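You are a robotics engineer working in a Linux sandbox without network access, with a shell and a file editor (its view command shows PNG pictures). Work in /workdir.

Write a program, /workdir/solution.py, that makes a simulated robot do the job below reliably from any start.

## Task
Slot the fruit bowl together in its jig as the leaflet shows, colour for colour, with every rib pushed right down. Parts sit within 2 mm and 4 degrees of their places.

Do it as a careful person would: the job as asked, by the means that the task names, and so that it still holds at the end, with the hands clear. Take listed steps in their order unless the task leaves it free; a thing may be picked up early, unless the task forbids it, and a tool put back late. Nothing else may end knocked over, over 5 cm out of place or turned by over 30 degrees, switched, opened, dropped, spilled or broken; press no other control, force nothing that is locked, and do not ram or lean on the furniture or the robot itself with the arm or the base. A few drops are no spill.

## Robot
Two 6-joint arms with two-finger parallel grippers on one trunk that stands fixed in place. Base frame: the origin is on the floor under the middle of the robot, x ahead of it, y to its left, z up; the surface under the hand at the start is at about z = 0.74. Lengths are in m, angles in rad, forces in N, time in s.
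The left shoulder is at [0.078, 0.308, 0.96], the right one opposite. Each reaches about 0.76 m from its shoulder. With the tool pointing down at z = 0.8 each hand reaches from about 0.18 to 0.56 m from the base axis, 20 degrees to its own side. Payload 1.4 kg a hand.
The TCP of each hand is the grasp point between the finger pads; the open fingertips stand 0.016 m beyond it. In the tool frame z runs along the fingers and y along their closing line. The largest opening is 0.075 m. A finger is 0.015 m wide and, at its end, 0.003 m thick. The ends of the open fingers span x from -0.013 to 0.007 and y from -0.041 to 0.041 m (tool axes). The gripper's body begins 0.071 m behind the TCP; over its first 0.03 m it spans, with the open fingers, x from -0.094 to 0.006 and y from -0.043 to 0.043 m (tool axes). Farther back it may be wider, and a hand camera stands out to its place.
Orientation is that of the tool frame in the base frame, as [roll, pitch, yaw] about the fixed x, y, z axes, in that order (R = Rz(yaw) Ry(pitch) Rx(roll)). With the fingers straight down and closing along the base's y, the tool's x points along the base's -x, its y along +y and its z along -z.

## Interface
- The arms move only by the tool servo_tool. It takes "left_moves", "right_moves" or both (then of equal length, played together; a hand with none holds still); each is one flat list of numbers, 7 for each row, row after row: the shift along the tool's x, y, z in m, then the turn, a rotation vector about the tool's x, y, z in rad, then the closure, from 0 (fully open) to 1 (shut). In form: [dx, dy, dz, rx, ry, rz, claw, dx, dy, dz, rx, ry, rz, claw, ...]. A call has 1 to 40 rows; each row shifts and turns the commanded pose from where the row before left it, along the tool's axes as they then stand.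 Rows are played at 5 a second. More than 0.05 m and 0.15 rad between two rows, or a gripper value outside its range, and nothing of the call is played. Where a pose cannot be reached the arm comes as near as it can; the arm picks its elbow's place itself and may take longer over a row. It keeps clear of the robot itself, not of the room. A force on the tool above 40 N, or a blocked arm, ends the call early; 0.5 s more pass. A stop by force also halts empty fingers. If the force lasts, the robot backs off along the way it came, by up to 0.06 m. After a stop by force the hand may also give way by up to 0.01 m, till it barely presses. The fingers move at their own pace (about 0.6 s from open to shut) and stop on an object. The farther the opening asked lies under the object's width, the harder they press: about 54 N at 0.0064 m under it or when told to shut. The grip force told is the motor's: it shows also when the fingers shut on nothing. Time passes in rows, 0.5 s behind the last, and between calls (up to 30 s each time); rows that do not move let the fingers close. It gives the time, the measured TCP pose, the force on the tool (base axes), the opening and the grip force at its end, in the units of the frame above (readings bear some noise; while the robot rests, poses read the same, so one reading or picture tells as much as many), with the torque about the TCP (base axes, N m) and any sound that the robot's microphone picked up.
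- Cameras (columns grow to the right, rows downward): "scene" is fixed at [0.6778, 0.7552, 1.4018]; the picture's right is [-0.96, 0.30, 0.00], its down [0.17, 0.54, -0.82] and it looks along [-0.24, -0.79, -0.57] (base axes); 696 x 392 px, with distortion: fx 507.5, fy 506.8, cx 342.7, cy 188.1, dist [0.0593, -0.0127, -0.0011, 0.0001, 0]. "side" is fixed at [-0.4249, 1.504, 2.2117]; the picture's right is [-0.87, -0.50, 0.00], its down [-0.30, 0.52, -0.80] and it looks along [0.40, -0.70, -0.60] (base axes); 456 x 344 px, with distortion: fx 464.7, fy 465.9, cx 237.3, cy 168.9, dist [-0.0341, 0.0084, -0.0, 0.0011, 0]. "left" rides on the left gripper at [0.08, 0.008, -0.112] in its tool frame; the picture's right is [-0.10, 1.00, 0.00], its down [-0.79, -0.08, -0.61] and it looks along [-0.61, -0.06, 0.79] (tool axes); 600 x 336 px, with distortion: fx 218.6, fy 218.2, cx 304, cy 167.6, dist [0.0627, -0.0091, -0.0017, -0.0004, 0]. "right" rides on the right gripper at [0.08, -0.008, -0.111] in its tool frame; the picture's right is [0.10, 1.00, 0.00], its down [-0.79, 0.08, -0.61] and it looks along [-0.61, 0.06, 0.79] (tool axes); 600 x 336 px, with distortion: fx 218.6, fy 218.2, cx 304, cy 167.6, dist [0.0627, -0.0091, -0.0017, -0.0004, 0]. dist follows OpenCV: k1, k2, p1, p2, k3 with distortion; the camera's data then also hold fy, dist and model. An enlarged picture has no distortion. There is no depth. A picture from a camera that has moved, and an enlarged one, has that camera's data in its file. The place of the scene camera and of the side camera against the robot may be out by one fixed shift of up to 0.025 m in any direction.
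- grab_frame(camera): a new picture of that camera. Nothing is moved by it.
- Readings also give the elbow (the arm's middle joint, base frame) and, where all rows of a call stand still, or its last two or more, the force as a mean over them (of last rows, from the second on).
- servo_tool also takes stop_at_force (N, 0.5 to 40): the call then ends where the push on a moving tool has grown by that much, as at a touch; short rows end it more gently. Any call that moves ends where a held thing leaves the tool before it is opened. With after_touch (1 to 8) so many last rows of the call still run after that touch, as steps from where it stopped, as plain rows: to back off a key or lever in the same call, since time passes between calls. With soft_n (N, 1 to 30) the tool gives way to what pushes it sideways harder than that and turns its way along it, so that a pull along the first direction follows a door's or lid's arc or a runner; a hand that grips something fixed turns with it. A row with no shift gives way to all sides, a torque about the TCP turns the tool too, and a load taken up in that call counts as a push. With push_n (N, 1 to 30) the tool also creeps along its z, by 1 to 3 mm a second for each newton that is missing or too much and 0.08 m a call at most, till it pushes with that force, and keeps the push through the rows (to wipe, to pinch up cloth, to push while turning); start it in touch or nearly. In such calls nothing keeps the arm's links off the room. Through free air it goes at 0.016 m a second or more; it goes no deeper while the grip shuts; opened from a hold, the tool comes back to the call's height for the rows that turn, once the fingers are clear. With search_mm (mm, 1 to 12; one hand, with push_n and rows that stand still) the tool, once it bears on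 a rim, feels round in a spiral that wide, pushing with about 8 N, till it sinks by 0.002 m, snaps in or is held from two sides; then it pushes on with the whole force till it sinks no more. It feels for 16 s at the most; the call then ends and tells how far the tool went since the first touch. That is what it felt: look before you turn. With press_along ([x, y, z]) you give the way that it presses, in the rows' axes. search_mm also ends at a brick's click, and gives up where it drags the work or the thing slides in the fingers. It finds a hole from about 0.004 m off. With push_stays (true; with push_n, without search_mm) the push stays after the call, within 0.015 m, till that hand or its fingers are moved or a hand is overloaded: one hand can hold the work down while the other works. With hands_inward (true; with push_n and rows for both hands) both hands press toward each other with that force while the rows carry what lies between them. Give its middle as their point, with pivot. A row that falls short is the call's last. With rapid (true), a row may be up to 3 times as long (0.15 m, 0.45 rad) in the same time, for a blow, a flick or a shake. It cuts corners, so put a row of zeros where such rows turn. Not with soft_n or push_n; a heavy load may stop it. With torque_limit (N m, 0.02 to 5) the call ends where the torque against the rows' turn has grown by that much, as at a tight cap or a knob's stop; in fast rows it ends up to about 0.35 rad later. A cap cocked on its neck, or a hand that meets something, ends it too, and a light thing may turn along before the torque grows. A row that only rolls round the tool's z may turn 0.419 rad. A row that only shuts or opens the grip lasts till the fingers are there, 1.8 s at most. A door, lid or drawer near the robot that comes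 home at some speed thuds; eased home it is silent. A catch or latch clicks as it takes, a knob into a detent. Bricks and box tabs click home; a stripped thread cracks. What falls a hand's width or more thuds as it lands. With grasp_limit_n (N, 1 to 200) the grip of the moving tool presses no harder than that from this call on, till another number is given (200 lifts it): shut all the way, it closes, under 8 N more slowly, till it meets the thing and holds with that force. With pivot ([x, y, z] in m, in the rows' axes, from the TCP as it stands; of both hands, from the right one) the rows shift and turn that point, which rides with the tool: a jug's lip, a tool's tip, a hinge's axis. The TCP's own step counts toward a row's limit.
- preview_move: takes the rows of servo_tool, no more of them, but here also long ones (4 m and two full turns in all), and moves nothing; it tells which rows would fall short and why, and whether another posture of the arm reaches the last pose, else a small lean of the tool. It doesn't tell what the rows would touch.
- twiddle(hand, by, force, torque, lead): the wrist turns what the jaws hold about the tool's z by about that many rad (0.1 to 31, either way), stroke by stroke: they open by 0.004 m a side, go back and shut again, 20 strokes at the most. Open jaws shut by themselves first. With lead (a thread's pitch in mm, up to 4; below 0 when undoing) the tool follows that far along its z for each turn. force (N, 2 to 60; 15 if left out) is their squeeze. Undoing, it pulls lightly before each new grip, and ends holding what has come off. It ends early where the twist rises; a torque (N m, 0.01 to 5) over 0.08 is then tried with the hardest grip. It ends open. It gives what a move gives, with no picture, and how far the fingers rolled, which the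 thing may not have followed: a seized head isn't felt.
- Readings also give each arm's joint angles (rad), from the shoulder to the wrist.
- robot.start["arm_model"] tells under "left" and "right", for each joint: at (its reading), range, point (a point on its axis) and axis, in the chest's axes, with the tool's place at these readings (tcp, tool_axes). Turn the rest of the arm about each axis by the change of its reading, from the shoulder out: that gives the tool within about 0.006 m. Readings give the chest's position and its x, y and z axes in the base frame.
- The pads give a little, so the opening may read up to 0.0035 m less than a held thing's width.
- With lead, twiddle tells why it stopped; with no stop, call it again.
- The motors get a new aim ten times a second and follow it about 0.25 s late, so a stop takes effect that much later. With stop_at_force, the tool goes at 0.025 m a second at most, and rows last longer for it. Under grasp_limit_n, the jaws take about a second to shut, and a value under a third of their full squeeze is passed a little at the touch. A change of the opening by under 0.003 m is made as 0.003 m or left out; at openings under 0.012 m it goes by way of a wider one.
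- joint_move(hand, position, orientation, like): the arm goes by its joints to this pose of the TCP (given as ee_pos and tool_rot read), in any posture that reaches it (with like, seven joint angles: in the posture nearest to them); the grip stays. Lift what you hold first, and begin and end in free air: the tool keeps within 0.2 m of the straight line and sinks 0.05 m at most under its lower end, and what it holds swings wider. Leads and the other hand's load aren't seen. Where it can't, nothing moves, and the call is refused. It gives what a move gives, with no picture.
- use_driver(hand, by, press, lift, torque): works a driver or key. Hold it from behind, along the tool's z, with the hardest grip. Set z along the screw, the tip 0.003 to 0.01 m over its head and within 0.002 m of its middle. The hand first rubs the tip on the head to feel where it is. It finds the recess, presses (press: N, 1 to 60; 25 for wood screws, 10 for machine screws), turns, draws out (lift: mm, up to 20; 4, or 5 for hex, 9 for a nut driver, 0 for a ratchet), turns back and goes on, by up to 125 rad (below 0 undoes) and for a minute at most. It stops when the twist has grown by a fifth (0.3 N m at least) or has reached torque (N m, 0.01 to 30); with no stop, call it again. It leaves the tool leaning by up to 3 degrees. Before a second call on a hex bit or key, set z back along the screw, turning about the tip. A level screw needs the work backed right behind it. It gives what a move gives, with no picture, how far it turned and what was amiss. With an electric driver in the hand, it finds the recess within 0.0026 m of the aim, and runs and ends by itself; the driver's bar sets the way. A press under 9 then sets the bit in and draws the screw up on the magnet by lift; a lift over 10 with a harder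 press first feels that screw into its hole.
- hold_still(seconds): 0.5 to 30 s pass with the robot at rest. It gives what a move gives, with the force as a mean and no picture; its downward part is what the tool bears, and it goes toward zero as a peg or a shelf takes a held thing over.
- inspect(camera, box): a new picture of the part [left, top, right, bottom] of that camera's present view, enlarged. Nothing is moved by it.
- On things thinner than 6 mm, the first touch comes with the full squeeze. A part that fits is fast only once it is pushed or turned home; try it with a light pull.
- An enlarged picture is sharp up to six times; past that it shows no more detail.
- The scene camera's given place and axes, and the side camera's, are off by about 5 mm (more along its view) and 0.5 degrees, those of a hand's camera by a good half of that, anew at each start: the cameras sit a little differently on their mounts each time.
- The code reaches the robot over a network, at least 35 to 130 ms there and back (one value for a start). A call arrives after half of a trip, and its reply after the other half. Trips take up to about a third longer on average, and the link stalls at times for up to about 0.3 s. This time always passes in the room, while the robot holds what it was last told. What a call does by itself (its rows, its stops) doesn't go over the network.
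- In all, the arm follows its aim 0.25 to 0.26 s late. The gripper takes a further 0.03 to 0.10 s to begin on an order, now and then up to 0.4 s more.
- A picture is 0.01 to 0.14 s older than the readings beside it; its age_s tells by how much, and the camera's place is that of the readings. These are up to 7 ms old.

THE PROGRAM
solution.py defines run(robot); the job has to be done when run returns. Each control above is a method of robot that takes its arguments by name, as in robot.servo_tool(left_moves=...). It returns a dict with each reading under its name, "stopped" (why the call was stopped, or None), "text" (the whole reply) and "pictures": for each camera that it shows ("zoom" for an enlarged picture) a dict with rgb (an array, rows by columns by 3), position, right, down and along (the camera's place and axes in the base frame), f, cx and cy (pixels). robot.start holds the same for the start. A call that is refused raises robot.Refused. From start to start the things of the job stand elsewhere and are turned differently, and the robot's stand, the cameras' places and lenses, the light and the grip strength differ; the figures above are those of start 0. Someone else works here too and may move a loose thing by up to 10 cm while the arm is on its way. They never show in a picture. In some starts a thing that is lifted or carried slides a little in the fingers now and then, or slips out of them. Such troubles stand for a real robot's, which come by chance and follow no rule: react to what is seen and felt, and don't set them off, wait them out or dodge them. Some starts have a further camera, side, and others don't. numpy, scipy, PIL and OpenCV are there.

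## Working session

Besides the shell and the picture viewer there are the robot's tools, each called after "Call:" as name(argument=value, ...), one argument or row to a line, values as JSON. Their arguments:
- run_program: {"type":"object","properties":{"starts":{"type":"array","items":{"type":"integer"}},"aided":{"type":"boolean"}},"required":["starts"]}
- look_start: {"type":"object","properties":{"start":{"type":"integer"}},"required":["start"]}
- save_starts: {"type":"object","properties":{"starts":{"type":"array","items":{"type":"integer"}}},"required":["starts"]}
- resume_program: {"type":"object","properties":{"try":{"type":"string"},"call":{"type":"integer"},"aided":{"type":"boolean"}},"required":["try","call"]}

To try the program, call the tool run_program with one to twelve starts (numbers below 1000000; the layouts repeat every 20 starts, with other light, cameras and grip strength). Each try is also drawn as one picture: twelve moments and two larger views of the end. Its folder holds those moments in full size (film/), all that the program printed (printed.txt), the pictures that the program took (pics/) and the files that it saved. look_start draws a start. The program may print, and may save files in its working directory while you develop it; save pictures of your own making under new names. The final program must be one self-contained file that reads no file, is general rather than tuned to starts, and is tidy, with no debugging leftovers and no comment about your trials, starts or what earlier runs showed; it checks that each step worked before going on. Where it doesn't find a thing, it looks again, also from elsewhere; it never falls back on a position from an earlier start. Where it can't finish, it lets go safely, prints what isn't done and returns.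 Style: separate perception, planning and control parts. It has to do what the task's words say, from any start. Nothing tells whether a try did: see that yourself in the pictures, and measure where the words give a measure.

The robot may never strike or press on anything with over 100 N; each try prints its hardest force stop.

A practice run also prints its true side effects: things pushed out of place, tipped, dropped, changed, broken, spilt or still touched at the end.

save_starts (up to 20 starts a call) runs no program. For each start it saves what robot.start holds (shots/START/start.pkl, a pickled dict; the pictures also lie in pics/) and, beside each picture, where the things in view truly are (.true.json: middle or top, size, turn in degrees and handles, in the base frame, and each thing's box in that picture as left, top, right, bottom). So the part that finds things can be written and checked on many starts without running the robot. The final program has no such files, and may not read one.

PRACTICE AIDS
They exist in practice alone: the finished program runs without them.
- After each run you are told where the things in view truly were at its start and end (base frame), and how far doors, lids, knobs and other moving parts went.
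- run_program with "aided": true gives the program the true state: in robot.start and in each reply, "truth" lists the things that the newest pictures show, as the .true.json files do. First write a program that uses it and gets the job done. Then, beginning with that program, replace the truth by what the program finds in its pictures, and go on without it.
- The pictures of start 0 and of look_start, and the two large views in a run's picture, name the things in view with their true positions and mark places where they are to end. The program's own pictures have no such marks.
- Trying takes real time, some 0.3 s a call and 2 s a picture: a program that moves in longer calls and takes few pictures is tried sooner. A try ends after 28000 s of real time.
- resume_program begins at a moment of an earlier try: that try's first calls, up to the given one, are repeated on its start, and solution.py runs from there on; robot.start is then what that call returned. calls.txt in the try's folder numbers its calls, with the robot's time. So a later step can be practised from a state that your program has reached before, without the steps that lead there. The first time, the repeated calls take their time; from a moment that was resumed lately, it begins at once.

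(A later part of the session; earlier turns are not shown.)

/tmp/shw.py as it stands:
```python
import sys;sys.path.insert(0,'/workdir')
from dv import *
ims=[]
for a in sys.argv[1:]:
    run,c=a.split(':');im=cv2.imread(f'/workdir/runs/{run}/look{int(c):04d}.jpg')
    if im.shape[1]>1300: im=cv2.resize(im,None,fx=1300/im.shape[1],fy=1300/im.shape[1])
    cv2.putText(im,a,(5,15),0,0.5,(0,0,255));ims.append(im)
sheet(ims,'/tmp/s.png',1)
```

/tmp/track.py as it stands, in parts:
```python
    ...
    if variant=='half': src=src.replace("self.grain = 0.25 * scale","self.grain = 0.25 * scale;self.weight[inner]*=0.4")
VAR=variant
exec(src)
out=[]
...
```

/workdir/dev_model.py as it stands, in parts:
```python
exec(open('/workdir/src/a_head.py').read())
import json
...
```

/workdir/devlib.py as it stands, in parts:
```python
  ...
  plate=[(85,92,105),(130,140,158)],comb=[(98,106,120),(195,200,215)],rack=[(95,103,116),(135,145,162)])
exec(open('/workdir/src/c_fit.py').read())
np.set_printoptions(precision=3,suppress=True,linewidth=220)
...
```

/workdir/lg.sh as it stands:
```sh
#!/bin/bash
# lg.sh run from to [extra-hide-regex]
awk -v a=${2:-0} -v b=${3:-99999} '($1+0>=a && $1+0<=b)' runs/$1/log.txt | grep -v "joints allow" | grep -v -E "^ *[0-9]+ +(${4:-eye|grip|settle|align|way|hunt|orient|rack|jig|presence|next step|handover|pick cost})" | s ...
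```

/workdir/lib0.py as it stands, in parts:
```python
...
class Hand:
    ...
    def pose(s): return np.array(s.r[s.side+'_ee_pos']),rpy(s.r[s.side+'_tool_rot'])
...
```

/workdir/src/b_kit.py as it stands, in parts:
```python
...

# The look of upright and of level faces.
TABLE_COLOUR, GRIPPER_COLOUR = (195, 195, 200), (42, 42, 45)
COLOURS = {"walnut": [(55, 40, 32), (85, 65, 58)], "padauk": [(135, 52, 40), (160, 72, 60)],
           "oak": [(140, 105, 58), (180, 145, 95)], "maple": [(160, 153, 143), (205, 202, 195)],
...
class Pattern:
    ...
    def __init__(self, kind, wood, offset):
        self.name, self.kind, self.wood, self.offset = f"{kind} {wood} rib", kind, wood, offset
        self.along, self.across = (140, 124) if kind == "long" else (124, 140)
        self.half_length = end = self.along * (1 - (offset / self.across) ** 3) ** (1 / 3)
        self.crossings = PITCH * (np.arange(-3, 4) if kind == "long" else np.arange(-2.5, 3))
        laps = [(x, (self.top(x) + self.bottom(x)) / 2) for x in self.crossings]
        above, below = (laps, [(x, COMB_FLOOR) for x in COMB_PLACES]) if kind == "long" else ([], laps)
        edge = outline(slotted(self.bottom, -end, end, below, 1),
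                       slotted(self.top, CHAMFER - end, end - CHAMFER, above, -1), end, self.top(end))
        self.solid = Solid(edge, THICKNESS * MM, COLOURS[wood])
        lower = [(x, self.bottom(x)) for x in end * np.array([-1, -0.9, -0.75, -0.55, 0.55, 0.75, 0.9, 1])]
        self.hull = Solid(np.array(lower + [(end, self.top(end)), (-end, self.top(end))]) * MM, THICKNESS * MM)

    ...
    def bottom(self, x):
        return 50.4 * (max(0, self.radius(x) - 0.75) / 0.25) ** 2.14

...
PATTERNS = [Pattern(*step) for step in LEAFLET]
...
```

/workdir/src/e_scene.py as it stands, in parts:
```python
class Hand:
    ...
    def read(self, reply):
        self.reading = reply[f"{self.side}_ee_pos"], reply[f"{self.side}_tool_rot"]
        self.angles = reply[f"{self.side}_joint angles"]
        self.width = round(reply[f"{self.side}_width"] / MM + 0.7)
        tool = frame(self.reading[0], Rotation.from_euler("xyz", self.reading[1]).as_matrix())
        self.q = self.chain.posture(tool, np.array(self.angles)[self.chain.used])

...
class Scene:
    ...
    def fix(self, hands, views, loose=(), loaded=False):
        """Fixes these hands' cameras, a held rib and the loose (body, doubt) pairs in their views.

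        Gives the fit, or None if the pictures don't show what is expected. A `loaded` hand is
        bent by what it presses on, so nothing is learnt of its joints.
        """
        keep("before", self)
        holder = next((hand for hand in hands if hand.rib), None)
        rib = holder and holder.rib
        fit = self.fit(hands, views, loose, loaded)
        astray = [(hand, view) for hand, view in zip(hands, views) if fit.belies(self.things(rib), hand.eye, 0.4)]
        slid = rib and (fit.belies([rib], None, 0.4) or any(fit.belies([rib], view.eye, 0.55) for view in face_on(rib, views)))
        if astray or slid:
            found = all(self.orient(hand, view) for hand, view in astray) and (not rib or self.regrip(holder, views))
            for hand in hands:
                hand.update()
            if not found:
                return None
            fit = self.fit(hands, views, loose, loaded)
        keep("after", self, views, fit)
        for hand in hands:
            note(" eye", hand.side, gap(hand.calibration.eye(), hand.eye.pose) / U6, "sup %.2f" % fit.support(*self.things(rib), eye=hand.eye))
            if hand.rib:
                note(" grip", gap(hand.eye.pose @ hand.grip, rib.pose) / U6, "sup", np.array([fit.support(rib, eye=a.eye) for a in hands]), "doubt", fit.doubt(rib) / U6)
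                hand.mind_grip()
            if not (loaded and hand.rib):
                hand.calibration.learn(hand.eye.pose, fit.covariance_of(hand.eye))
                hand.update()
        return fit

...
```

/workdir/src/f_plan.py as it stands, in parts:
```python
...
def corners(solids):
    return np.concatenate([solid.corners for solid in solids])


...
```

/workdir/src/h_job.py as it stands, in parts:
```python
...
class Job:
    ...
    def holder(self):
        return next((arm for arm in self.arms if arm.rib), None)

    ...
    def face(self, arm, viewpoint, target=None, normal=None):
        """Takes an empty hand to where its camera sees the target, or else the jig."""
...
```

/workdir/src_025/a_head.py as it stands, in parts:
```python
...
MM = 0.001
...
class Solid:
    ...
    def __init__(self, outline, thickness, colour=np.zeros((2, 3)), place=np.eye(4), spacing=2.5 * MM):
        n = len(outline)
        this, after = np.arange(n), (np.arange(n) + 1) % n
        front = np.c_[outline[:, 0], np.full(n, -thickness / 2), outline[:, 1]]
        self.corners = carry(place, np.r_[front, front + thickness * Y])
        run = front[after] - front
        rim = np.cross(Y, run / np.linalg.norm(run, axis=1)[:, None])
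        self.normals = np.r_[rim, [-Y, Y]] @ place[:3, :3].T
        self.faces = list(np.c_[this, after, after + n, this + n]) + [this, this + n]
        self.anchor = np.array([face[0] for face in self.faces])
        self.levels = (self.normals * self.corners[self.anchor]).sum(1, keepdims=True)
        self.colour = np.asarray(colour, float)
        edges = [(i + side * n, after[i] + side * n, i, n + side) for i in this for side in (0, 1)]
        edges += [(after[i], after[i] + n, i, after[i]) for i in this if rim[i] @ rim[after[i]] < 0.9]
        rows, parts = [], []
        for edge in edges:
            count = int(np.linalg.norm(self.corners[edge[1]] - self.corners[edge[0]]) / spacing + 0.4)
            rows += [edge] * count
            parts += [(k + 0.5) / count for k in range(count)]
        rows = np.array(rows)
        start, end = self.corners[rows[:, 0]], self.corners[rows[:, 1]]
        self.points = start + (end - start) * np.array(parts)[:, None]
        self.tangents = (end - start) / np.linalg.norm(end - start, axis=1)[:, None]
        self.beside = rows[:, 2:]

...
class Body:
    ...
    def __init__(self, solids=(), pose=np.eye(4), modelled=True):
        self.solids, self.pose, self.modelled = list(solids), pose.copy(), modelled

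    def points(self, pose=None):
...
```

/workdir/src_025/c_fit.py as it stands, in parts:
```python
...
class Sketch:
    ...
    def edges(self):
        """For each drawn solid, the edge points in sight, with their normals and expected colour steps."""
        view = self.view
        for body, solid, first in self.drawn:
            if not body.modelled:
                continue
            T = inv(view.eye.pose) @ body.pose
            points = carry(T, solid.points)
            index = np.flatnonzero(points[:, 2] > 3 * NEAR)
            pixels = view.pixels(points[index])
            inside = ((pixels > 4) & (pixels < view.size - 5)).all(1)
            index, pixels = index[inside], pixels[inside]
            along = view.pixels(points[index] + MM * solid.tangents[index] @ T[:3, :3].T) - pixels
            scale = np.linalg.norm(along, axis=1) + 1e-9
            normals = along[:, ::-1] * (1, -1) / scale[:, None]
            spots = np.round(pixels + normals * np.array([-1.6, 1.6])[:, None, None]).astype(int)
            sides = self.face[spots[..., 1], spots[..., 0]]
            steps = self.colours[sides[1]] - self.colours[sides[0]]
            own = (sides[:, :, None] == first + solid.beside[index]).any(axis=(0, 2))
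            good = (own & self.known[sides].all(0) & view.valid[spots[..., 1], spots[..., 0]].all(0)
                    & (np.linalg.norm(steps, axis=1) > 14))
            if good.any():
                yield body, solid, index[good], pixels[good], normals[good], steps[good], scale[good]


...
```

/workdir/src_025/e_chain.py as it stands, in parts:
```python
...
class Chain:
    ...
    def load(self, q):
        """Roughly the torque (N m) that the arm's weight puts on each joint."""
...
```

```bash
cd /workdir && cat > /tmp/trackshow.py <<'E'
import pickle,sys,numpy as np
np.set_printoptions(precision=1,suppress=True,linewidth=220,floatmode='fixed')
b=sys.argv[1];V=sys.argv[2:];D=[pickle.load(open(f'/tmp/track_{v}_{b}.pkl','rb')) for v in V]
tot=np.zeros((len(V),4));n=0
for es in zip(*D):
    s=[]
    for i,e in enumerate(es):
        r=e[3];st=np.abs(np.diff(np.r_[np.zeros((1,3)),r[:,1:4]],axis=0)).sum(0);s.append(st);tot[i]+=np.r_[st,r[:,4].sum()]
    n+=len(es[0][3])
    s=np.array(s)
    if np.ptp(s,axis=0).max()>1.5: print(es[0][0],es[0][1],es[0][2][0],int(es[0][3][0,0]),len(es[0][3]),*s)
print(n);print((tot/n).round(2).tolist())
E
python3 /tmp/trackshow.py 026 0 abs; python3 - <<'E'
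import pickle,numpy as np
np.set_printoptions(precision=1,suppress=True,linewidth=220,floatmode='fixed')
for v in ('0','abs'):
    for e in pickle.load(open(f'/tmp/track_{v}_026.pkl','rb')):
        if e[0].endswith('180') and e[3][0,0]==899: print(v);print(e[3][:,1:4].T);print(e[3][:,4]*100)
E
```

```text
026_start180 short maple rib r 899 21 [ 6.0 18.5 21.2] [ 4.9 10.6 14.6]
026_start181 short maple rib r 879 5 [4.3 2.6 0.1] [2.3 3.8 2.6]
026_start183 short maple rib r 788 9 [3.0 7.6 6.7] [5.1 5.5 6.5]
026_start184 short maple rib r 670 5 [1.9 5.1 2.1] [1.2 3.5 1.2]
026_start189 short maple rib r 743 8 [1.5 6.7 3.7] [2.0 5.1 2.1]
318
[[0.2, 0.38, 0.21, 0.64], [0.21, 0.35, 0.19, 0.71]]
0
[[ -1.2  -1.1  -1.0  -1.1  -0.4  -0.0   0.1   0.4   0.3   0.4   0.4   0.5   0.3   0.2   0.8   1.0   1.4   0.7   0.5   0.8   0.6]
 [ -1.9  -2.0  -1.8  -1.9  -5.8  -6.9  -7.3  -8.0  -8.0  -7.6  -8.0  -8.4  -8.7  -8.9  -9.3  -9.4  -9.4  -2.9  -2.4  -2.0  -2.5]
 [  0.4   0.3   0.2   0.3   2.9   3.8   3.6   2.9   3.1   2.7   2.5   3.4   2.2   0.3  -0.7  -2.7  -4.6  -8.6  -8.7 -11.3 -11.3]]
[54.5 49.0 49.5 46.9 36.4 37.9 43.0 41.8 45.4 44.8 45.2 38.4 35.9 36.7 38.3 38.1 38.0 48.6 52.9 53.7 60.5]
abs
[[ -1.2  -1.1  -1.0  -1.0  -0.9  -0.9  -0.7  -0.6  -0.6  -0.4  -0.5  -0.7  -0.7  -0.5  -0.3  -0.0   0.5   1.1   1.0   1.2   0.8]
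 [ -1.8  -1.8  -1.7  -1.9  -5.4  -5.4  -5.6  -5.6  -5.8  -5.9  -5.8  -7.1  -6.9  -7.2  -7.3  -7.4  -7.5  -6.2  -6.2  -6.0  -6.9]
 [  0.4   0.3   0.3   0.2   1.6   1.7   1.5   0.6   0.4   0.1  -0.1  -0.0  -0.5  -1.8  -3.6  -5.6  -7.5  -7.8  -7.8 -10.2 -10.3]]
[61.7 60.1 64.7 58.1 63.4 68.1 73.6 72.0 72.2 70.5 69.6 66.3 65.5 64.8 64.4 65.7 64.7 63.7 65.6 65.3 62.9]
```

```bash
cd /workdir && R=$(ls runs | grep ^026_); (python3 /tmp/track.py drop maple $R 2>&1 | tail -4) & (python3 /tmp/track.py half maple $R 2>&1 | tail -4); wait; python3 /tmp/trackshow.py 026 0 abs drop half; python3 - <<'E'
import pickle,numpy as np
np.set_printoptions(precision=1,suppress=True,linewidth=220,floatmode='fixed')
for v in ('drop','half'):
    for e in pickle.load(open(f'/tmp/track_{v}_026.pkl','rb')):
        if e[0].endswith('180') and e[3][0,0]==899: print(v);print(e[3][:,1:4].T);print(e[3][:,4]*100)
E
```

```text
026_start180 short maple rib r 899 21 [ 6.0 18.5 21.2] [ 4.9 10.6 14.6] [10.6  5.0 13.8] [ 4.9 13.6 15.1]
026_start181 long maple rib r 427 9 [3.4 7.1 0.4] [3.6 6.5 0.7] [3.9 9.4 1.3] [3.6 7.7 1.0]
026_start181 short maple rib r 788 5 [1.3 1.7 0.5] [1.7 2.1 1.7] [3.5 2.1 1.9] [2.7 1.5 1.6]
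026_start181 short maple rib r 879 5 [4.3 2.6 0.1] [2.3 3.8 2.6] [1.8 2.3 6.5] [3.7 1.9 3.8]
026_start183 short maple rib r 788 9 [3.0 7.6 6.7] [5.1 5.5 6.5] [3.9 2.2 4.9] [4.0 6.1 4.9]
026_start183 short maple rib r 886 4 [0.2 3.3 0.2] [1.5 3.8 0.6] [2.1 4.0 0.9] [1.8 3.9 0.7]
026_start184 short maple rib r 670 5 [1.9 5.1 2.1] [1.2 3.5 1.2] [1.4 2.6 1.5] [1.0 2.9 1.0]
026_start184 short maple rib r 709 4 [1.3 0.8 0.2] [1.5 0.8 0.2] [2.9 1.5 1.0] [1.4 0.7 0.2]
026_start189 short maple rib r 743 8 [1.5 6.7 3.7] [2.0 5.1 2.1] [1.4 1.7 0.9] [1.7 2.4 1.1]
318
[[0.2, 0.38, 0.21, 0.64], [0.21, 0.35, 0.19, 0.71], [0.24, 0.32, 0.21, 0.69], [0.2, 0.33, 0.19, 0.7]]
drop
[[ -1.3  -3.8  -3.7  -4.3  -1.5  -1.3  -1.0  -1.0  -0.9  -0.8  -0.9  -1.0  -1.2  -0.9  -0.6  -0.3   0.1   0.6   0.5   0.8   0.6]
 [ -1.7  -1.5  -1.5  -1.7  -1.8  -1.9  -2.0  -2.2  -2.3  -2.4  -2.4  -2.2  -2.0  -2.3  -2.5  -2.7  -2.8  -2.6  -2.4  -2.2  -2.7]
 [  0.3   0.7   0.5   0.6   0.3   0.5   0.3  -0.8  -0.6  -1.0  -1.1  -1.2  -1.8  -3.0  -4.8  -6.8  -8.7  -8.6  -8.6 -11.0 -11.3]]
[58.0 58.9 54.8 54.5 63.5 71.2 67.9 67.8 64.0 64.5 61.2 71.2 66.1 72.1 69.3 68.6 66.7 69.3 75.2 71.0 72.7]
half
[[ -1.2  -1.1  -1.1  -1.1  -1.4  -1.3  -1.3  -1.1  -0.7  -0.5  -0.5  -0.8  -0.8  -0.6  -0.4  -0.0   0.4   0.6   0.5   0.8   0.6]
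 [ -1.7  -1.8  -1.7  -1.8  -2.0  -2.2  -2.8  -2.8  -5.6  -5.8  -5.8  -6.8  -6.8  -7.0  -7.1  -7.2  -7.4  -2.6  -2.4  -2.1  -2.6]
 [  0.4   0.2   0.3   0.2   0.3   0.4  -0.3  -1.0   0.3   0.1  -0.1  -0.1  -0.6  -1.9  -3.6  -5.7  -7.5  -8.6  -8.7 -11.1 -11.3]]
[60.6 61.1 61.2 57.5 61.6 65.8 64.5 62.4 62.2 62.8 61.3 59.6 59.7 56.3 58.3 59.1 59.2 67.7 74.9 68.7 69.8]
```

```bash
cd /workdir && python3 - <<'E'
s=open('/tmp/track.py').read()
s=s.replace("VAR=variant\n","""VAR='drop' if 'drop' in variant else variant
if 'slots' in variant:
    for p in PATTERNS:
        so=p.solid;so.light=np.where((np.abs(so.normals[:,0])>0.99)&(np.abs(so.corners[so.anchor][:,0])<(p.half_length-1)*MM),0.6,1)[:,None]
    src=src.replace("colours.append(solid.colour[0] + (solid.colour[1] - solid.colour[0]) * up)","colours.append((solid.colour[0] + (solid.colour[1] - solid.colour[0]) * up)*getattr(solid,'light',1))")
    src=src.replace("&bool(getattr(body,'held',0))","&bool(getattr(body,'held',0))&(np.abs(solid.tangents[index,2])<0.99)")
    if 'drop' not in variant: src=src.replace("response[inner]=np.abs(response[inner])","")
""")
open('/tmp/track.py','w').write(s)
E
R=$(ls runs | grep ^026_); (python3 /tmp/track.py dropslots maple $R 2>&1 | tail -4) & (python3 /tmp/track.py slots maple $R 2>&1 | tail -4); wait; python3 /tmp/trackshow.py 026 0 drop slots dropslots; python3 - <<'E'
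import pickle,numpy as np
np.set_printoptions(precision=1,suppress=True,linewidth=220,floatmode='fixed')
for v in ('slots','dropslots'):
    for e in pickle.load(open(f'/tmp/track_{v}_026.pkl','rb')):
        if e[0].endswith('180') and e[3][0,0]==899: print(v);print(e[3][:,1:4].T);print(e[3][:,4]*100)
E
```

```text
026_start180 short maple rib r 899 21 [ 6.0 18.5 21.2] [10.6  5.0 13.8] [ 4.6  4.7 12.9] [ 4.6  4.9 13.2]
026_start181 long maple rib r 427 9 [3.4 7.1 0.4] [3.9 9.4 1.3] [4.1 6.9 0.7] [4.8 8.7 1.5]
026_start181 short maple rib r 788 5 [1.3 1.7 0.5] [3.5 2.1 1.9] [1.0 1.3 0.5] [0.7 1.8 0.7]
026_start181 short maple rib r 879 5 [4.3 2.6 0.1] [1.8 2.3 6.5] [7.8 3.7 5.2] [7.6 1.1 9.7]
026_start183 short maple rib r 788 9 [3.0 7.6 6.7] [3.9 2.2 4.9] [2.4 6.9 5.5] [1.8 1.9 4.1]
026_start183 short maple rib r 886 4 [0.2 3.3 0.2] [2.1 4.0 0.9] [1.5 3.8 0.6] [1.7 4.0 0.9]
026_start184 short maple rib r 670 5 [1.9 5.1 2.1] [1.4 2.6 1.5] [0.7 2.2 0.5] [0.6 2.6 0.8]
026_start184 short maple rib r 709 4 [1.3 0.8 0.2] [2.9 1.5 1.0] [1.6 0.8 0.2] [1.5 0.7 0.1]
026_start189 short maple rib r 743 8 [1.5 6.7 3.7] [1.4 1.7 0.9] [1.3 1.0 0.7] [1.4 1.6 0.8]
318
[[0.2, 0.38, 0.21, 0.64], [0.24, 0.32, 0.21, 0.69], [0.21, 0.32, 0.17, 0.68], [0.22, 0.32, 0.21, 0.72]]
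slots
[[ -1.2  -1.2  -1.2  -1.1  -1.1  -1.2  -1.1  -0.9  -0.9  -0.8  -1.0  -1.1  -1.4  -1.0  -0.7  -0.4   0.0   0.5   0.4   0.6   0.5]
 [ -1.9  -1.9  -1.8  -1.9  -1.9  -2.0  -2.0  -2.2  -2.2  -2.3  -2.2  -2.2  -2.0  -2.3  -2.4  -2.5  -2.7  -2.6  -2.3  -2.0  -2.5]
 [  0.4   0.3   0.3   0.4   0.5   0.7   0.4  -0.5  -0.5  -0.9  -1.2  -1.2  -1.9  -3.1  -4.9  -6.9  -8.8  -8.7  -8.7 -11.2 -11.2]]
[73.3 71.0 70.5 69.1 55.2 53.5 41.0 40.3 43.2 40.7 40.6 47.8 44.3 47.7 46.0 47.4 46.0 49.1 52.2 53.7 60.6]
dropslots
[[ -1.2  -1.2  -1.2  -1.2  -1.1  -1.2  -1.0  -1.1  -1.1  -0.9  -0.9  -1.1  -1.3  -1.0  -0.6  -0.4   0.1   0.5   0.4   0.6   0.5]
 [ -1.7  -1.7  -1.7  -1.8  -1.8  -2.0  -2.0  -2.2  -2.3  -2.5  -2.4  -2.2  -2.0  -2.3  -2.4  -2.7  -2.8  -2.6  -2.4  -2.2  -2.6]
 [  0.3   0.2   0.3   0.3   0.5   0.6   0.3  -0.8  -0.6  -1.0  -1.1  -1.2  -1.8  -3.2  -4.8  -6.8  -8.7  -8.6  -8.6 -11.0 -11.2]]
[78.5 79.5 79.4 79.0 73.7 73.7 67.9 69.5 62.3 64.5 60.8 71.2 66.7 71.4 69.8 69.4 66.9 68.8 75.2 70.7 72.7]
```

```bash
cd /workdir && python3 - <<'E'
import pickle,numpy as np
np.set_printoptions(precision=1,suppress=True,linewidth=220,floatmode='fixed')
for run,c in (('183',788),('181',879),('181',427)):
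  for v in ('0','slots','dropslots'):
    for e in pickle.load(open(f'/tmp/track_{v}_026.pkl','rb')):
        if e[0].endswith(run) and e[3][0,0]==c: print(run,v,*e[3][:,1:4].T,e[3][:,4]*100)
E
for v in 0 slots dropslots; do cp /tmp/track_${v}_026.pkl /tmp/track_${v}_026m.pkl; done
R="026_start180 026_start183 026_start184 026_start185 026_start189"; (python3 /tmp/track.py 0 oak,padauk,walnut $R 2>&1 | tail -4;python3 /tmp/track.py slots oak,padauk,walnut $R 2>&1 | tail -4) & (python3 /tmp/track.py dropslots oak,padauk,walnut $R 2>&1 | tail -4); wait; python3 /tmp/trackshow.py 026 0 slots dropslots
```

```text
183 0 [-0.7 -0.5 -0.7 -0.3 -0.4 -0.2  0.2  0.6  0.0] [-0.3  0.1 -0.2 -2.2 -3.3 -3.1 -3.1 -3.5 -0.6] [ 0.1 -0.1  0.4  1.5  1.5  1.8  1.2 -0.9 -2.8] [50.2 48.9 40.2 41.0 42.5 43.4 39.4 34.2 51.2]
183 slots [-0.5 -0.4 -0.4 -0.4 -0.5 -0.4  0.3  0.6  0.0] [-0.2  0.0  0.1  0.1 -0.9 -1.6 -2.9 -3.4 -0.6] [ 0.0 -0.1  0.1 -0.0  0.8  1.0  1.2 -0.9 -2.8] [69.0 69.1 65.0 66.0 47.8 50.7 39.1 34.2 50.7]
183 dropslots [-0.5 -0.4 -0.4 -0.5 -0.8 -0.7 -0.5 -0.3 -0.0] [-0.2  0.3  0.3  0.3 -0.2 -0.5 -1.0 -1.1 -1.1] [ 0.0 -0.0  0.2 -0.1 -0.1 -0.0 -0.9 -3.2 -2.8] [73.1 75.0 73.4 76.0 60.2 64.2 50.9 50.1 58.8]
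181 0 [ 1.3 -1.6 -1.6 -1.6 -1.6] [-1.9 -2.4 -2.3 -2.2 -2.1] [-0.0  0.0  0.0  0.0  0.0] [22.7 30.5 45.8 35.0 37.3]
181 slots [-5.4 -7.8 -7.8 -7.7 -7.7] [2.9 2.3 2.4 2.4 2.5] [4.0 5.2 5.2 5.2 5.2] [26.1 31.8 42.0 43.4 41.5]
181 dropslots [-4.7 -7.5 -7.5 -7.5 -7.5] [-0.0  0.9  1.0  1.1  1.1] [8.0 6.4 6.4 6.4 6.4] [42.7 45.0 56.0 53.6 44.4]
181 0 [-0.7  0.2 -0.7 -0.4 -0.7 -0.8 -0.9 -0.9 -0.9] [-1.5 -4.0 -1.5 -1.6 -1.4 -1.4 -1.3 -1.4 -1.3] [-0.1 -0.1 -0.2 -0.1 -0.2 -0.2 -0.2 -0.3 -0.3] [80.8 66.3 67.8 65.8 70.5 69.3 72.8 66.5 73.1]
181 slots [-0.8  0.4 -0.8 -0.5 -0.8 -0.8 -1.0 -1.0 -1.1] [-1.6 -4.0 -1.6 -1.7 -1.5 -1.5 -1.4 -1.5 -1.5] [-0.1  0.0 -0.2 -0.2 -0.2 -0.2 -0.3 -0.3 -0.4] [81.2 70.7 69.6 71.5 72.8 71.3 72.2 70.2 73.7]
181 dropslots [-0.8  0.5 -1.0 -0.7 -1.0 -1.0 -1.2 -1.2 -1.4] [-1.6 -4.3 -2.0 -2.0 -1.6 -1.5 -2.0 -1.7 -2.3] [-0.1  0.0 -0.5 -0.4 -0.5 -0.5 -0.7 -0.6 -0.8] [78.0 64.5 64.0 66.6 66.4 65.3 69.1 65.6 68.2]
304
[[0.17, 0.22, 0.1, 0.74], [0.15, 0.22, 0.09, 0.75], [0.15, 0.24, 0.1, 0.78]]
```

```bash
cd /workdir && rm -rf src_026 && cp -r src src_026 && python3 - <<'E'
import re
def sub(f,a,b):
    s=open(f).read();assert s.count(a)==1,(f,a,s.count(a));open(f,'w').write(s.replace(a,b))
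sub('src/a_head.py',"        self.colour = np.asarray(colour, float)\n","        self.colour, self.light = np.asarray(colour, float), np.ones((n + 2, 1))\n")
sub('src/a_head.py',"        self.solids, self.pose, self.modelled = list(solids), pose.copy(), modelled\n","        self.solids, self.pose, self.modelled, self.held = list(solids), pose.copy(), modelled, False\n")
sub('src/b_kit.py',"        lower = [(x, self.bottom(x))","        slot_walls = (np.abs(self.solid.normals[:-2, 0]) > 0.99) & (np.abs(edge[:, 0]) < (end - 1) * MM)\n        self.solid.light[:-2][slot_walls] = SLOT_SHADE\n        lower = [(x, self.bottom(x))")
sub('src/b_kit.py',"# The look of upright and of level faces.\nTABLE_COLOUR, GRIPPER_COLOUR = (195, 195, 200), (42, 42, 45)\n","# The look of upright and of level faces, and the share of the light that gets into a rib's slots.\nTABLE_COLOUR, GRIPPER_COLOUR, SLOT_SHADE = (195, 195, 200), (42, 42, 45), 0.6\n")
sub('src/c_fit.py',"colours.append(solid.colour[0] + (solid.colour[1] - solid.colour[0]) * up)","colours.append((solid.colour[0] + (solid.colour[1] - solid.colour[0]) * up) * solid.light)")
sub('src/c_fit.py',"""            if good.any():
""","""            if body.held:
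                # In the gripper's shadow a rib's rim may be lighter or darker than its face.
                inner = ((sides >= first) & (sides < first + len(solid.faces))).all(0)
                good &= ~inner | (solid.light[solid.beside[index], 0] < 1).any(1)
            if good.any():
""")
sub('src/e_scene.py',"""        rib = holder and holder.rib
""","""        rib = holder and holder.rib
        for other in self.ribs:
            other.held = other is rib
""")
E
sed -n '/^def flat/,$p' src/c_fit.py; cat src/d_search.py
```

```text
# ======================================================================================
# Perception: searching for things
# ======================================================================================

def search(view, bodies, movers, motions, reach=4):
    """How well the picture suits the movers' edges after each of these motions (about 0 to 1)."""
    marks = Marks(view, bodies, 1)
    rows = np.flatnonzero([body in movers for body in marks.bodies])
    if len(rows) < 20:
        return np.zeros(len(motions))
    rows = rows[np.linspace(0, len(rows) - 1, min(len(rows), 150)).astype(int)]
    points = np.array([carry(marks.bodies[k].pose, marks.local[k]) for k in rows])
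    steps = marks.steps[rows]
    steps = steps / (0.4 * (steps ** 2).sum(1, keepdims=True))
    across = reach * marks.normals[rows]
    picture = cv2.GaussianBlur(view.rgb, (0, 0), reach / 2)
    scores = []
    for part in np.array_split(inv(view.eye.pose) @ motions, len(motions) // 4000 + 1):
        seen = carry(part, points)
        seen[..., 2] = np.maximum(seen[..., 2], NEAR)
        pixels = view.pixels(seen)
        change = view.sample(pixels + across, picture) - view.sample(pixels - across, picture)
        inside = ((pixels > 0) & (pixels < view.size)).all(-1)
        scores.append((np.clip(np.einsum("ijk,jk->ij", change, steps), -0.5, 1) * inside).mean(1))
    return np.concatenate(scores)


def best_apart(poses, scores, count, mm, degrees):
    """The best scored poses, each differing by this much from all better ones."""
    poses, kept = poses[np.argsort(-scores)[:2000]], []
    while len(poses) and len(kept) < count:
        kept.append(poses[0])
        poses = poses[(np.abs(gap(poses[0], poses)) > sigma(mm, degrees)).any(1)]
    return kept


def steps(*ranges):
    """All pose changes made of these shifts (mm) and turns (degrees), one range for each of the six."""
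    table = np.array(list(itertools.product(*map(np.atleast_1d, ranges)))) * sigma(1, 1)
    changes = np.tile(np.eye(4), (len(table), 1, 1))
    changes[:, :3, 3], changes[:, :3, :3] = table[:, :3], Rotation.from_rotvec(table[:, 3:]).as_matrix()
    return changes


def hunt(views, bodies, body, poses, spread, count=3, margin=0.0):
    """Moves the body to the one of these poses that fits best, if that is better by the margin; gives its support."""
    scores = sum(search(view, bodies, [body], poses @ inv(body.pose)) for view in views)
    found, present = [], body.pose
    for guess in [present] + best_apart(poses, scores, count, 4, 2):
        body.pose = guess
        support = Fit(views, bodies, [Belief(body, spread)]).support(body)
        found.append((support + margin * (guess is present), support, body.pose))
    _, support, body.pose = max(found, key=lambda entry: entry[0])
    note("  hunt", np.array([entry[1] for entry in found]) * 100, gap(present, body.pose) / U6)
    return support


def flat(mm, degrees):
    """The doubt about something that stands on the table."""
    return sigma((mm, mm, 0.1), (0.01, 0.01, degrees))


def find_jig(view, eye_doubt):
    """The jig as one picture shows it, its x pointing away from the robot; None if it isn't seen."""
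    shifts, solids = steps(range(-250, 251, 8), range(-500, 501, 8), 0, 0, 0, 0), jig_solids()
    guesses = [Body(solids, shift(*WORK_MIDDLE, TABLE_HEIGHT + PLATE * MM) @ spin(Z, yaw * DEG)) for yaw in range(-90, 90, 4)]
    poses = np.concatenate([shifts @ guess.pose for guess in guesses])
    scores = np.concatenate([search(view, [guess], [guess], shifts) for guess in guesses])
    told, found = view.eye.pose, []
    for pose in best_apart(poses, scores, 8, 20, 15):
        jig, view.eye.pose = Body(solids, pose), told
        fit = Fit([view], [jig], [Belief(jig, flat(20, 5)), Belief(view.eye, eye_doubt)], (12, 8, 5, 3))
        found.append((fit.support(jig), jig))
    view.eye.pose = told
    support, jig = max(found, key=lambda entry: entry[0])
    note("jig", np.round(sorted(entry[0] for entry in found), 2) * 100)
    return jig if support > 0.62 else None


def balanced(view):
    """The view's picture with the cast of the light, as the table shows it, taken out."""
    shades = view.rgb[view.valid]
    light = np.median(shades[shades.sum(1) > np.median(shades.sum(1))], axis=0) / TABLE_COLOUR
    return np.maximum(view.rgb / light, 4)


def unlikeness(shades, colours):
    """How unlike each of the shades is to each of the colours; hue counts for more than brightness."""
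    ratio = np.log(shades[..., None, :] / colours)
    brightness = ratio.mean(-1, keepdims=True)
    return (((ratio - brightness) / 0.12) ** 2).sum(-1) + (brightness[..., 0] / 0.35) ** 2


def woods(view):
    """For each pixel, the name of the colour that it is nearest to."""
    palette = {name: np.mean(faces, axis=0) for name, faces in COLOURS.items()} | {"gripper": GRIPPER_COLOUR}
    return np.array(list(palette))[unlikeness(balanced(view), list(palette.values())).argmin(-1)]


def judge_woods(view, bodies):
    """Adds to each rib's record how unlike each colour it looks in this view; the more is seen, the more it counts."""
    sketch, picture = Sketch(view, bodies), balanced(view)
    for body, solid, first in sketch.drawn:
        if isinstance(body, Rib):
            shown = (sketch.face >= first) & (sketch.face < first + len(solid.faces)) & view.valid
            shades = picture[cv2.erode(shown.astype(np.uint8), np.ones((3, 3))) > 0]
            for name, faces in COLOURS.items() if len(shades) else ():
                body.unlike[name] += np.sqrt(len(shades)) * min(12, unlikeness(np.median(shades, axis=0), faces).min())


def share(view, mask, poses, points):
    """For each pose, how much of these points falls on the mask."""
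    mask = cv2.GaussianBlur(mask.astype(np.float32), (0, 0), 1.5)
    mask[[0, -1]] = mask[:, [0, -1]] = 0
    parts = []
    for part in np.array_split(inv(view.eye.pose) @ poses, len(poses) // 20000 + 1):
        seen = carry(part, points)
        seen[..., 2] = np.maximum(seen[..., 2], NEAR)
        parts.append(view.sample(view.pixels(seen), mask).mean(1))
    return np.concatenate(parts)


def spine(pattern):
    """Points just under a rib's upper edge."""
    return np.array([(x, 0, pattern.top(x) - 2) for x in np.linspace(-0.95, 0.95, 25) * pattern.half_length]) * MM


IN_RACK = sigma((5, 0.8, 0.2), (2, 0.2, 0.5))


def find_rack(view, middle, kind, others):
    """The rack of this kind of rib near `middle`, as (support, rack, ribs). Its red ribs give it away."""
    patterns = [pattern for pattern in PATTERNS if pattern.kind == kind for _ in pattern.seats()]
    solids, slots, colours = rack_solids(len(patterns)), rack_slots(len(patterns)), woods(view)
    red = next(pattern for pattern in patterns if pattern.wood == "padauk")
    poses = shift(*middle[:2], TABLE_HEIGHT + PLATE * MM) @ steps(
        range(-180, 181, 8), range(-240, 241, 8), 0, 0, 0, range(-90, 90, 3))
    candidates = []
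    for pose in best_apart(poses, share(view, colours == "padauk", poses, spine(red)), 3, (90, 25, 25), 20):
        rib = Rib(red, pose)
        hunt([view], others + [rib], rib, pose @ steps(range(-40, 41, 8), range(-16, 17, 2), 0, 0, 0, range(-8, 9, 2)),
             flat(6, 2), 2)
        for slot in slots:
            rack = Body(solids, rib.pose @ inv(slot))
            screens = [Body([red.hull], rack.pose @ other, modelled=False) for other in slots]
            fit = Fit([view], others + screens + [rack], [Belief(rack, flat(6, 1))], (8, 4))
            candidates.append((fit.support(rack), rack))
    found = []
    for _, rack in sorted(candidates, key=lambda entry: -entry[0])[:3]:
        places = rack.pose @ np.array(slots)
        shares = [share(view, colours == pattern.wood, places, spine(patterns[0])[4:-4]) for pattern in patterns]
        ribs = [Rib(patterns[k], places[slot]) for k, slot in zip(*linear_sum_assignment(shares, maximize=True))]
        fit = Fit([view], others + [rack] + ribs, [Belief(rack, flat(3, 1))] + [Belief(rib, IN_RACK, rack) for rib in ribs])
        found.append((min(fit.support(rack), fit.support(*ribs)), rack, ribs))
        note("rack", kind, np.array([fit.support(rack), fit.support(*ribs)]) * 100, rack.pose[:3, 3] / MM, " ".join(r.pattern.wood for r in sorted(ribs, key=lambda r: r.pose[1, 3])), np.array([fit.support(r) for r in ribs]) * 100)
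    return max(found, key=lambda entry: entry[0])


def clues(view, sketch, wood):
    """For each pixel, whether it speaks for (1) or against (-1) an unknown rib of this wood, or tells nothing (0)."""
    spots = carry(inv(view.eye.pose), grid(range(250, 620, 10), range(-500, 500, 10), TABLE_HEIGHT / MM))
    u, v = view.pixels(spots[spots[:, 2] > NEAR]).clip(0, view.size - 1).astype(int).T
    bare = (sketch.face[v, u] == 0) & view.valid[v, u]
    light = np.median(view.rgb[v[bare], u[bare]], axis=0) / TABLE_COLOUR if bare.sum() > 50 else 1
    faces = [(name, colour) for name, pair in COLOURS.items() for colour in pair] + [("table", TABLE_COLOUR)]
    ratio = np.log(np.maximum(view.rgb / light, 4)[:, :, None] / [colour for _, colour in faces])
    brightness = ratio.mean(-1, keepdims=True)
    unlike = (((ratio - brightness) / 0.04) ** 2).sum(-1) + (brightness[..., 0] / 0.3) ** 2
    alike = np.array([name == wood for name, _ in faces])[unlike.argmin(-1)]
    expected = np.zeros(len(sketch.colours), np.uint8)
    for body, solid, first in sketch.drawn:
        expected[first:first + len(solid.faces)] = isinstance(body, Rib) and body.pattern.wood == wood
    return (2.0 * alike - 1) * view.valid * (cv2.dilate(expected[sketch.face], np.ones((3, 3))) == 0)


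class Evidence:
    """What several views say for or against a lost rib of one wood, in each cell of the space over the table."""

    CELL = 4
    LOW, HIGH = np.array([180, -640, round(TABLE_HEIGHT / MM) - CELL]), np.array([800, 640, round(TABLE_HEIGHT / MM) + 150])

    def __init__(self, views, things, wood):
        axes = [np.arange(low, high, self.CELL) for low, high in zip(self.LOW, self.HIGH)]
        self.cells = grid(*axes).astype(np.float32)
        votes = np.zeros(len(self.cells))
        for view in views:
            sketch, seen = Sketch(view, things), carry(inv(view.eye.pose), self.cells)
            seen[:, 2] = np.maximum(seen[:, 2], NEAR)
            u, v = (view.pixels(seen) + 0.5).clip(0, view.size - 1).astype(int).T
            shown = (seen[:, 2] < sketch.depth[v, u] + 2 * MM) & (u % (view.size[0] - 1) > 0) & (v % (view.size[1] - 1) > 0)
            votes += shown * clues(view, sketch, wood)[v, u]
        self.votes = np.pad(votes.reshape([len(axis) for axis in axes])[1:-1, 1:-1, 1:-1] / len(views), 1, constant_values=-1)

    def score(self, poses, points):
        index = np.round((carry(poses, points) / MM - self.LOW) / self.CELL).astype(int)
        return self.votes[tuple(np.moveaxis(index.clip(0, np.array(self.votes.shape) - 1), -1, 0))].mean(-1)


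def find_rib(views, things, rib, hints):
    """Moves a lost rib to where these views show it, however it lies; gives its support. Hints are likely poses."""
    pattern, random = rib.pattern, np.random.default_rng(0)
    evidence = Evidence(views, things, pattern.wood)
    places = np.r_[pattern.crossings[0] - PITCH, pattern.crossings][:, None] + (PITCH / 3, 2 * PITCH / 3)
    points = np.array([(x, 0, pattern.bottom(x) + part * (pattern.top(x) - pattern.bottom(x)))
                       for x in places.ravel() if abs(x) < pattern.half_length - 3 for part in (0.1, 0.5, 0.9)]) * MM
    middle = frame(points.mean(0))
    weights = np.maximum(evidence.votes.ravel(), 1e-4) ** 4
    poses = np.tile(np.eye(4), (60000, 1, 1))
    poses[:, :3, 3] = evidence.cells[random.choice(len(weights), len(poses), p=weights / weights.sum())]
    angles = random.uniform(-np.pi, np.pi, (len(poses), 3)) * (1, 0.25, 1) * random.uniform(0, 1, (len(poses), 1)) ** (0, 1, 0)
    poses[:, :3, :3] = Rotation.from_euler("xyz", angles).as_matrix()
    poses[:, :3, 3] -= (poses[:, :3, :3] @ random.choice(points, len(poses))[..., None])[..., 0]
    parents = np.array(best_apart(poses, evidence.score(poses, points), 60, (25, 12, 12), (40, 12, 12)))
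    parents = np.r_[parents, parents @ middle @ spin(X, np.pi) @ inv(middle), hints]
    for size in np.geomspace(1, 0.1, 14):
        changes = random.normal(0, size, (300, 6)) * sigma((25, 10, 10), (30, 6, 6)) * (random.random((300, 6)) < 0.6)
        children = parents[:, None] @ middle @ np.array([np.eye(4)] + [nudge(step) for step in changes]) @ inv(middle)
        scores = np.array([evidence.score(family, points) for family in children])
        parents = children[np.arange(len(parents)), scores.argmax(1)]
    found = []
    for guess in best_apart(parents, scores.max(1), 8, (8, 4, 4), (15, 3, 3)):
        rib.pose = guess
        fit = Fit(views, things + [rib], [Belief(rib, sigma(6, (12, 3, 3)), at=middle)], (6, 4, 3, 3))
        found.append((fit.support(rib), evidence.score(rib.pose[None], points)[0], rib.pose))
    note("find rib", np.array([entry[0] for entry in found]) * 100, np.array([entry[1] for entry in found]) * 100)
    support, _, rib.pose = max(found, key=lambda entry: entry[0] + entry[1])
    return support
```

```bash
cd /workdir && ./lg.sh 026_start188 237 620 "eye|grip|settle|hunt|orient|rack|jig|woods|take aim|align" 170 | head -90
```

```text
 237 INJECT DROP long padauk rib [543.9 259.1 849.1]
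 241 TROUBLE the long padauk rib slipped out of the left hand
 242 way left 1.5 0.892 False
 244 way left 1.5 0.951 False
 248 way left 1.5 0.943 False
 251 way left 1.5 0.942 False
 254 way left 1.5 0.945 False
 256 way right 1.5 0.951 False
 260 find rib [56.1 55.9 31.2 48.6 39.0 23.7 52.7 77.8] [57.3 57.3 41.1 51.0 46.9 46.4 56.2 59.4]
 260 way right 1.5 0.952 False
 262 way left 1.5 0.944 False
 265 way left 1.5 0.944 False
 267 FOUND long padauk rib 0.76 [ 5.3 311.0 15.2] [89.7 -0.0 -6.3]
 267 pick cost 47.3
 267 PICK long padauk rib left [17.0 1.9 18.0] [-0.17, 0.98, -0.0] 50 0 tool [0.17, -0.02, -0.98]
 270 way left 1.0 0.843 False
 273 presence 0.78 [242.3 298.7] [ 0.2 -0.5 -0.1 0.3 0.1 -0.3]
 286 grasp left [ -1.4 -0.3 -36.5 -0.4 0.0 -0.1] width 1 36
 288 TROUBLE the left hand missed the long padauk rib
 288 way left 1.0 0.839 False
 290 way left 1.5 0.951 False
 294 way left 1.5 0.943 False
 297 way left 1.5 0.944 False
 300 way left 1.5 0.939 False
 302 way right 1.5 0.951 False
 305 find rib [43.7 43.8 59.1 67.8 72.9 30.9 59.3 20.1] [50.0 50.0 59.4 59.9 59.9 52.1 59.4 52.6]
 305 way right 1.5 0.95 False
 307 way left 1.5 0.944 False
 310 way left 1.5 0.941 False
 312 FOUND long padauk rib 0.73 [ 5.3 308.0 15.6] [-89.9 -0.0 173.8]
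 312 pick cost 68.6
 312 PICK long padauk rib left [85.0 0.0 23.5] [0.0, 0.0, 1.0] 36 -45 tool [-0.08, -0.7, -0.71]
 315 way left 1.0 0.863 False
 318 presence 0.77 [61.6 70.2] [-0.2 0.2 -0.0 -0.2 -0.0 -0.1]
 331 grasp left [-0.3 10.4 -5.0 -1.9 -1.9 -0.2] width 12 6
 333 TROUBLE the left hand missed the long padauk rib
 333 way left 0.89 0.861 False
 335 way left 1.5 0.951 False
 339 way left 1.5 0.943 False
 342 way left 1.5 0.941 False
 345 way left 1.5 0.943 False
 347 way right 1.5 0.951 False
 350 find rib [32.6 33.5 30.6 32.5 33.5 31.3 32.5 33.1] [54.2 49.5 51.6 55.2 54.2 54.7 49.0 45.8]
 350 way right 1.5 0.952 False
 352 way left 1.5 0.951 False
 355 way left 1.5 0.943 False
 358 way left 1.5 0.942 False
 361 way left 1.5 0.943 False
 363 way right 1.5 0.96 False
 366 way right 1.5 0.942 False
 369 way right 1.5 0.942 False
 372 find rib [77.7 77.9 77.6 77.7 77.6 77.6 77.7 77.7] [33.3 33.8 33.8 33.8 33.3 33.3 33.3 33.3]
 372 way right 1.5 0.953 False
 374 way left 1.5 0.944 False
 377 way left 1.5 0.943 False
 379 FOUND long padauk rib 0.77 [ 3.4 309.4 15.2] [89.8 0.0 -5.6]
 379 pick cost 62.3
 379 PICK long padauk rib left [-17.0 0.8 18.0] [-0.34, 0.94, 0.0] 50 0 tool [0.34, -0.04, -0.94]
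 382 way left 1.0 0.841 False
 385 presence 0.80 [215.2 259.8] [ 0.1 -0.3 -0.0 0.1 0.2 -0.2]
 390 grasp left [-0.0 -0.5 -0.5 0.1 0.2 -0.2] width 42 36
 392 TROUBLE the left hand missed the long padauk rib
 392 way left 0.89 0.837 False
 394 way left 1.5 0.951 False
 398 way left 1.5 0.951 False
 400 way right 1.5 0.959 False
 403 way right 1.5 0.95 False
 406 way right 1.5 0.949 False
 408 way left 1.5 0.959 False
 411 way left 1.5 0.951 False
 414 way left 1.5 0.951 False
 416 way right 1.5 0.934 False
 419 way right 1.5 0.936 False
 421 way left 1.5 0.934 False
 424 way left 1.5 0.935 False
 426 way right 1.5 0.968 False
 429 way right 1.5 0.95 False
 432 STOCK 9 [84.0 81.8 72.4 42.3 71.6 73.0 87.1 82.9 79.1 78.9 77.8 81.3]
 432 way right 1.5 0.95 False
 434 way left 1.5 0.951 False
 437 way left 1.5 0.943 False
 440 way left 1.5 0.942 False
 443 way left 1.5 0.943 False
 445 way right 1.5 0.951 False
 448 find rib [33.5 32.3 31.7 34.0 34.1 34.0 74.7 38.5] [59.4 54.7 52.1 59.9 51.0 53.1 59.4 53.6]
 448 way right 1.5 0.952 False
 450 way left 1.5 0.944 False
 453 way left 1.5 0.945 False
 455 FOUND long padauk rib 0.74 [ 4.5 309.5 15.4] [89.8 -0.0 -5.5]
 455 pick cost 59.8
```

```bash
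cd /workdir && ./lg.sh 026_start188 270 290 "eye|grip|hunt|orient|rack|jig|woods|take aim|align" 170;  ./lg.sh 026_start188 379 392 "eye|grip|hunt|orient|rack|jig|woods|take aim|align" 170; ./lg.sh 026_start188 455 480 "eye|grip|hunt|orient|rack|jig|woods|take aim|align" 170 | head -40; python3 /tmp/shw.py 026_start188:273 026_start188:285 026_start188:389 026_start188:461; ls runs/026_start188/look04* runs/026_start188/look028* runs/026_start188/look038*
```

```text
 270 way left 1.0 0.843 False
 273 presence 0.78 [242.3 298.7] [ 0.2 -0.5 -0.1 0.3 0.1 -0.3]
 274 settle left [ 1.3 0.9 12.6 -0.3 0.4 0.1]
 275 settle left [ 0.6 -0.3 12.4 0.2 1.1 0.1]
 276 settle left [ 0.7 -1.0 11.9 0.4 1.1 0.1]
 277 settle left [ 0.8 -0.9 11.9 0.4 1.1 0.1]
 280 settle left [ 1.3 0.6 35.5 0.2 -0.0 -0.0]
 281 settle left [ 0.5 -0.0 35.1 0.3 -0.4 -0.0]
 282 settle left [ 1.0 0.3 35.0 0.1 1.8 -0.0]
 283 settle left [ 0.8 0.1 34.6 0.2 0.2 0.0]
 286 grasp left [ -1.4 -0.3 -36.5 -0.4 0.0 -0.1] width 1 36
 288 TROUBLE the left hand missed the long padauk rib
 288 way left 1.0 0.839 False
 290 way left 1.5 0.951 False
 379 FOUND long padauk rib 0.77 [ 3.4 309.4 15.2] [89.8 0.0 -5.6]
 379 pick cost 62.3
 379 PICK long padauk rib left [-17.0 0.8 18.0] [-0.34, 0.94, 0.0] 50 0 tool [0.34, -0.04, -0.94]
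 382 way left 1.0 0.841 False
 385 presence 0.80 [215.2 259.8] [ 0.1 -0.3 -0.0 0.1 0.2 -0.2]
 386 settle left [-0.2 0.9 1.0 -0.0 -0.1 0.1]
 388 settle left [ 0.4 0.6 0.4 -0.0 -0.3 0.2]
 390 grasp left [-0.0 -0.5 -0.5 0.1 0.2 -0.2] width 42 36
 392 TROUBLE the left hand missed the long padauk rib
 392 way left 0.89 0.837 False
 455 FOUND long padauk rib 0.74 [ 4.5 309.5 15.4] [89.8 -0.0 -5.5]
 455 pick cost 59.8
 455 PICK long padauk rib left [119.0 0.0 37.2] [-0.71, 0.0, 0.71] 36 -45 tool [0.66, -0.57, -0.5]
 458 way left 1.02 0.851 False
 461 presence 0.70 [ 78.4 102.5] [-0.0 -0.2 -0.0 -0.1 0.0 0.0]
 462 settle left [-0.7 -1.5 2.2 0.3 -0.1 0.3]
 463 settle left [1.1 0.1 0.3 0.2 0.3 0.2]
 465 settle left [-0.7 -1.1 0.8 0.2 0.1 0.3]
 467 grasp left [ 1.5 1.1 -1.2 -0.3 -0.2 -0.3] width 6 6
 468 next step inf left [120.8 0.0 37.4]
 468 handover inf inf
 468 PUT DOWN [365.2 239.0 782.2]
 468 way right 1.5 0.979 False
 470 TROUBLE the left hand has no free way
 470 next step inf left [120.8 0.0 37.4]
 470 handover inf inf
 470 PUT DOWN [365.2 239.0 782.2]
 470 way right 1.5 0.979 False
 472 TROUBLE the left hand has no free way
 472 next step inf left [120.8 0.0 37.4]
 472 handover inf inf
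 472 PUT DOWN [365.2 239.0 782.2]
 472 way right 1.5 0.979 False
 474 TROUBLE the left hand has no free way
 474 PUT DOWN [365.2 239.0 782.2]
 474 way right 1.5 0.981 False
 476 TROUBLE the left hand has no free way
 476 next step inf left [120.8 0.0 37.4]
 476 handover inf inf
 476 PUT DOWN [365.2 239.0 782.2]
 476 way right 1.5 0.981 False
 478 TROUBLE the left hand has no free way
 478 next step inf left [120.8 0.0 37.4]
 478 handover inf inf
 478 PUT DOWN [365.2 239.0 782.2]
 478 way right 1.5 0.981 False
 480 TROUBLE the left hand has no free way
 480 PUT DOWN [365.2 239.0 782.2]
 480 way right 1.5 0.981 False
runs/026_start188/look0285.jpg
runs/026_start188/look0385.jpg
runs/026_start188/look0387.jpg
runs/026_start188/look0389.jpg
runs/026_start188/look0403.jpg
runs/026_start188/look0406.jpg
runs/026_start188/look0411.jpg
runs/026_start188/look0414.jpg
runs/026_start188/look0419.jpg
runs/026_start188/look0424.jpg
runs/026_start188/look0429.jpg
runs/026_start188/look0432.jpg
runs/026_start188/look0437.jpg
runs/026_start188/look0440.jpg
runs/026_start188/look0443.jpg
runs/026_start188/look0448.jpg
runs/026_start188/look0453.jpg
runs/026_start188/look0461.jpg
runs/026_start188/look0464.jpg
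runs/026_start188/look0466.jpg
```

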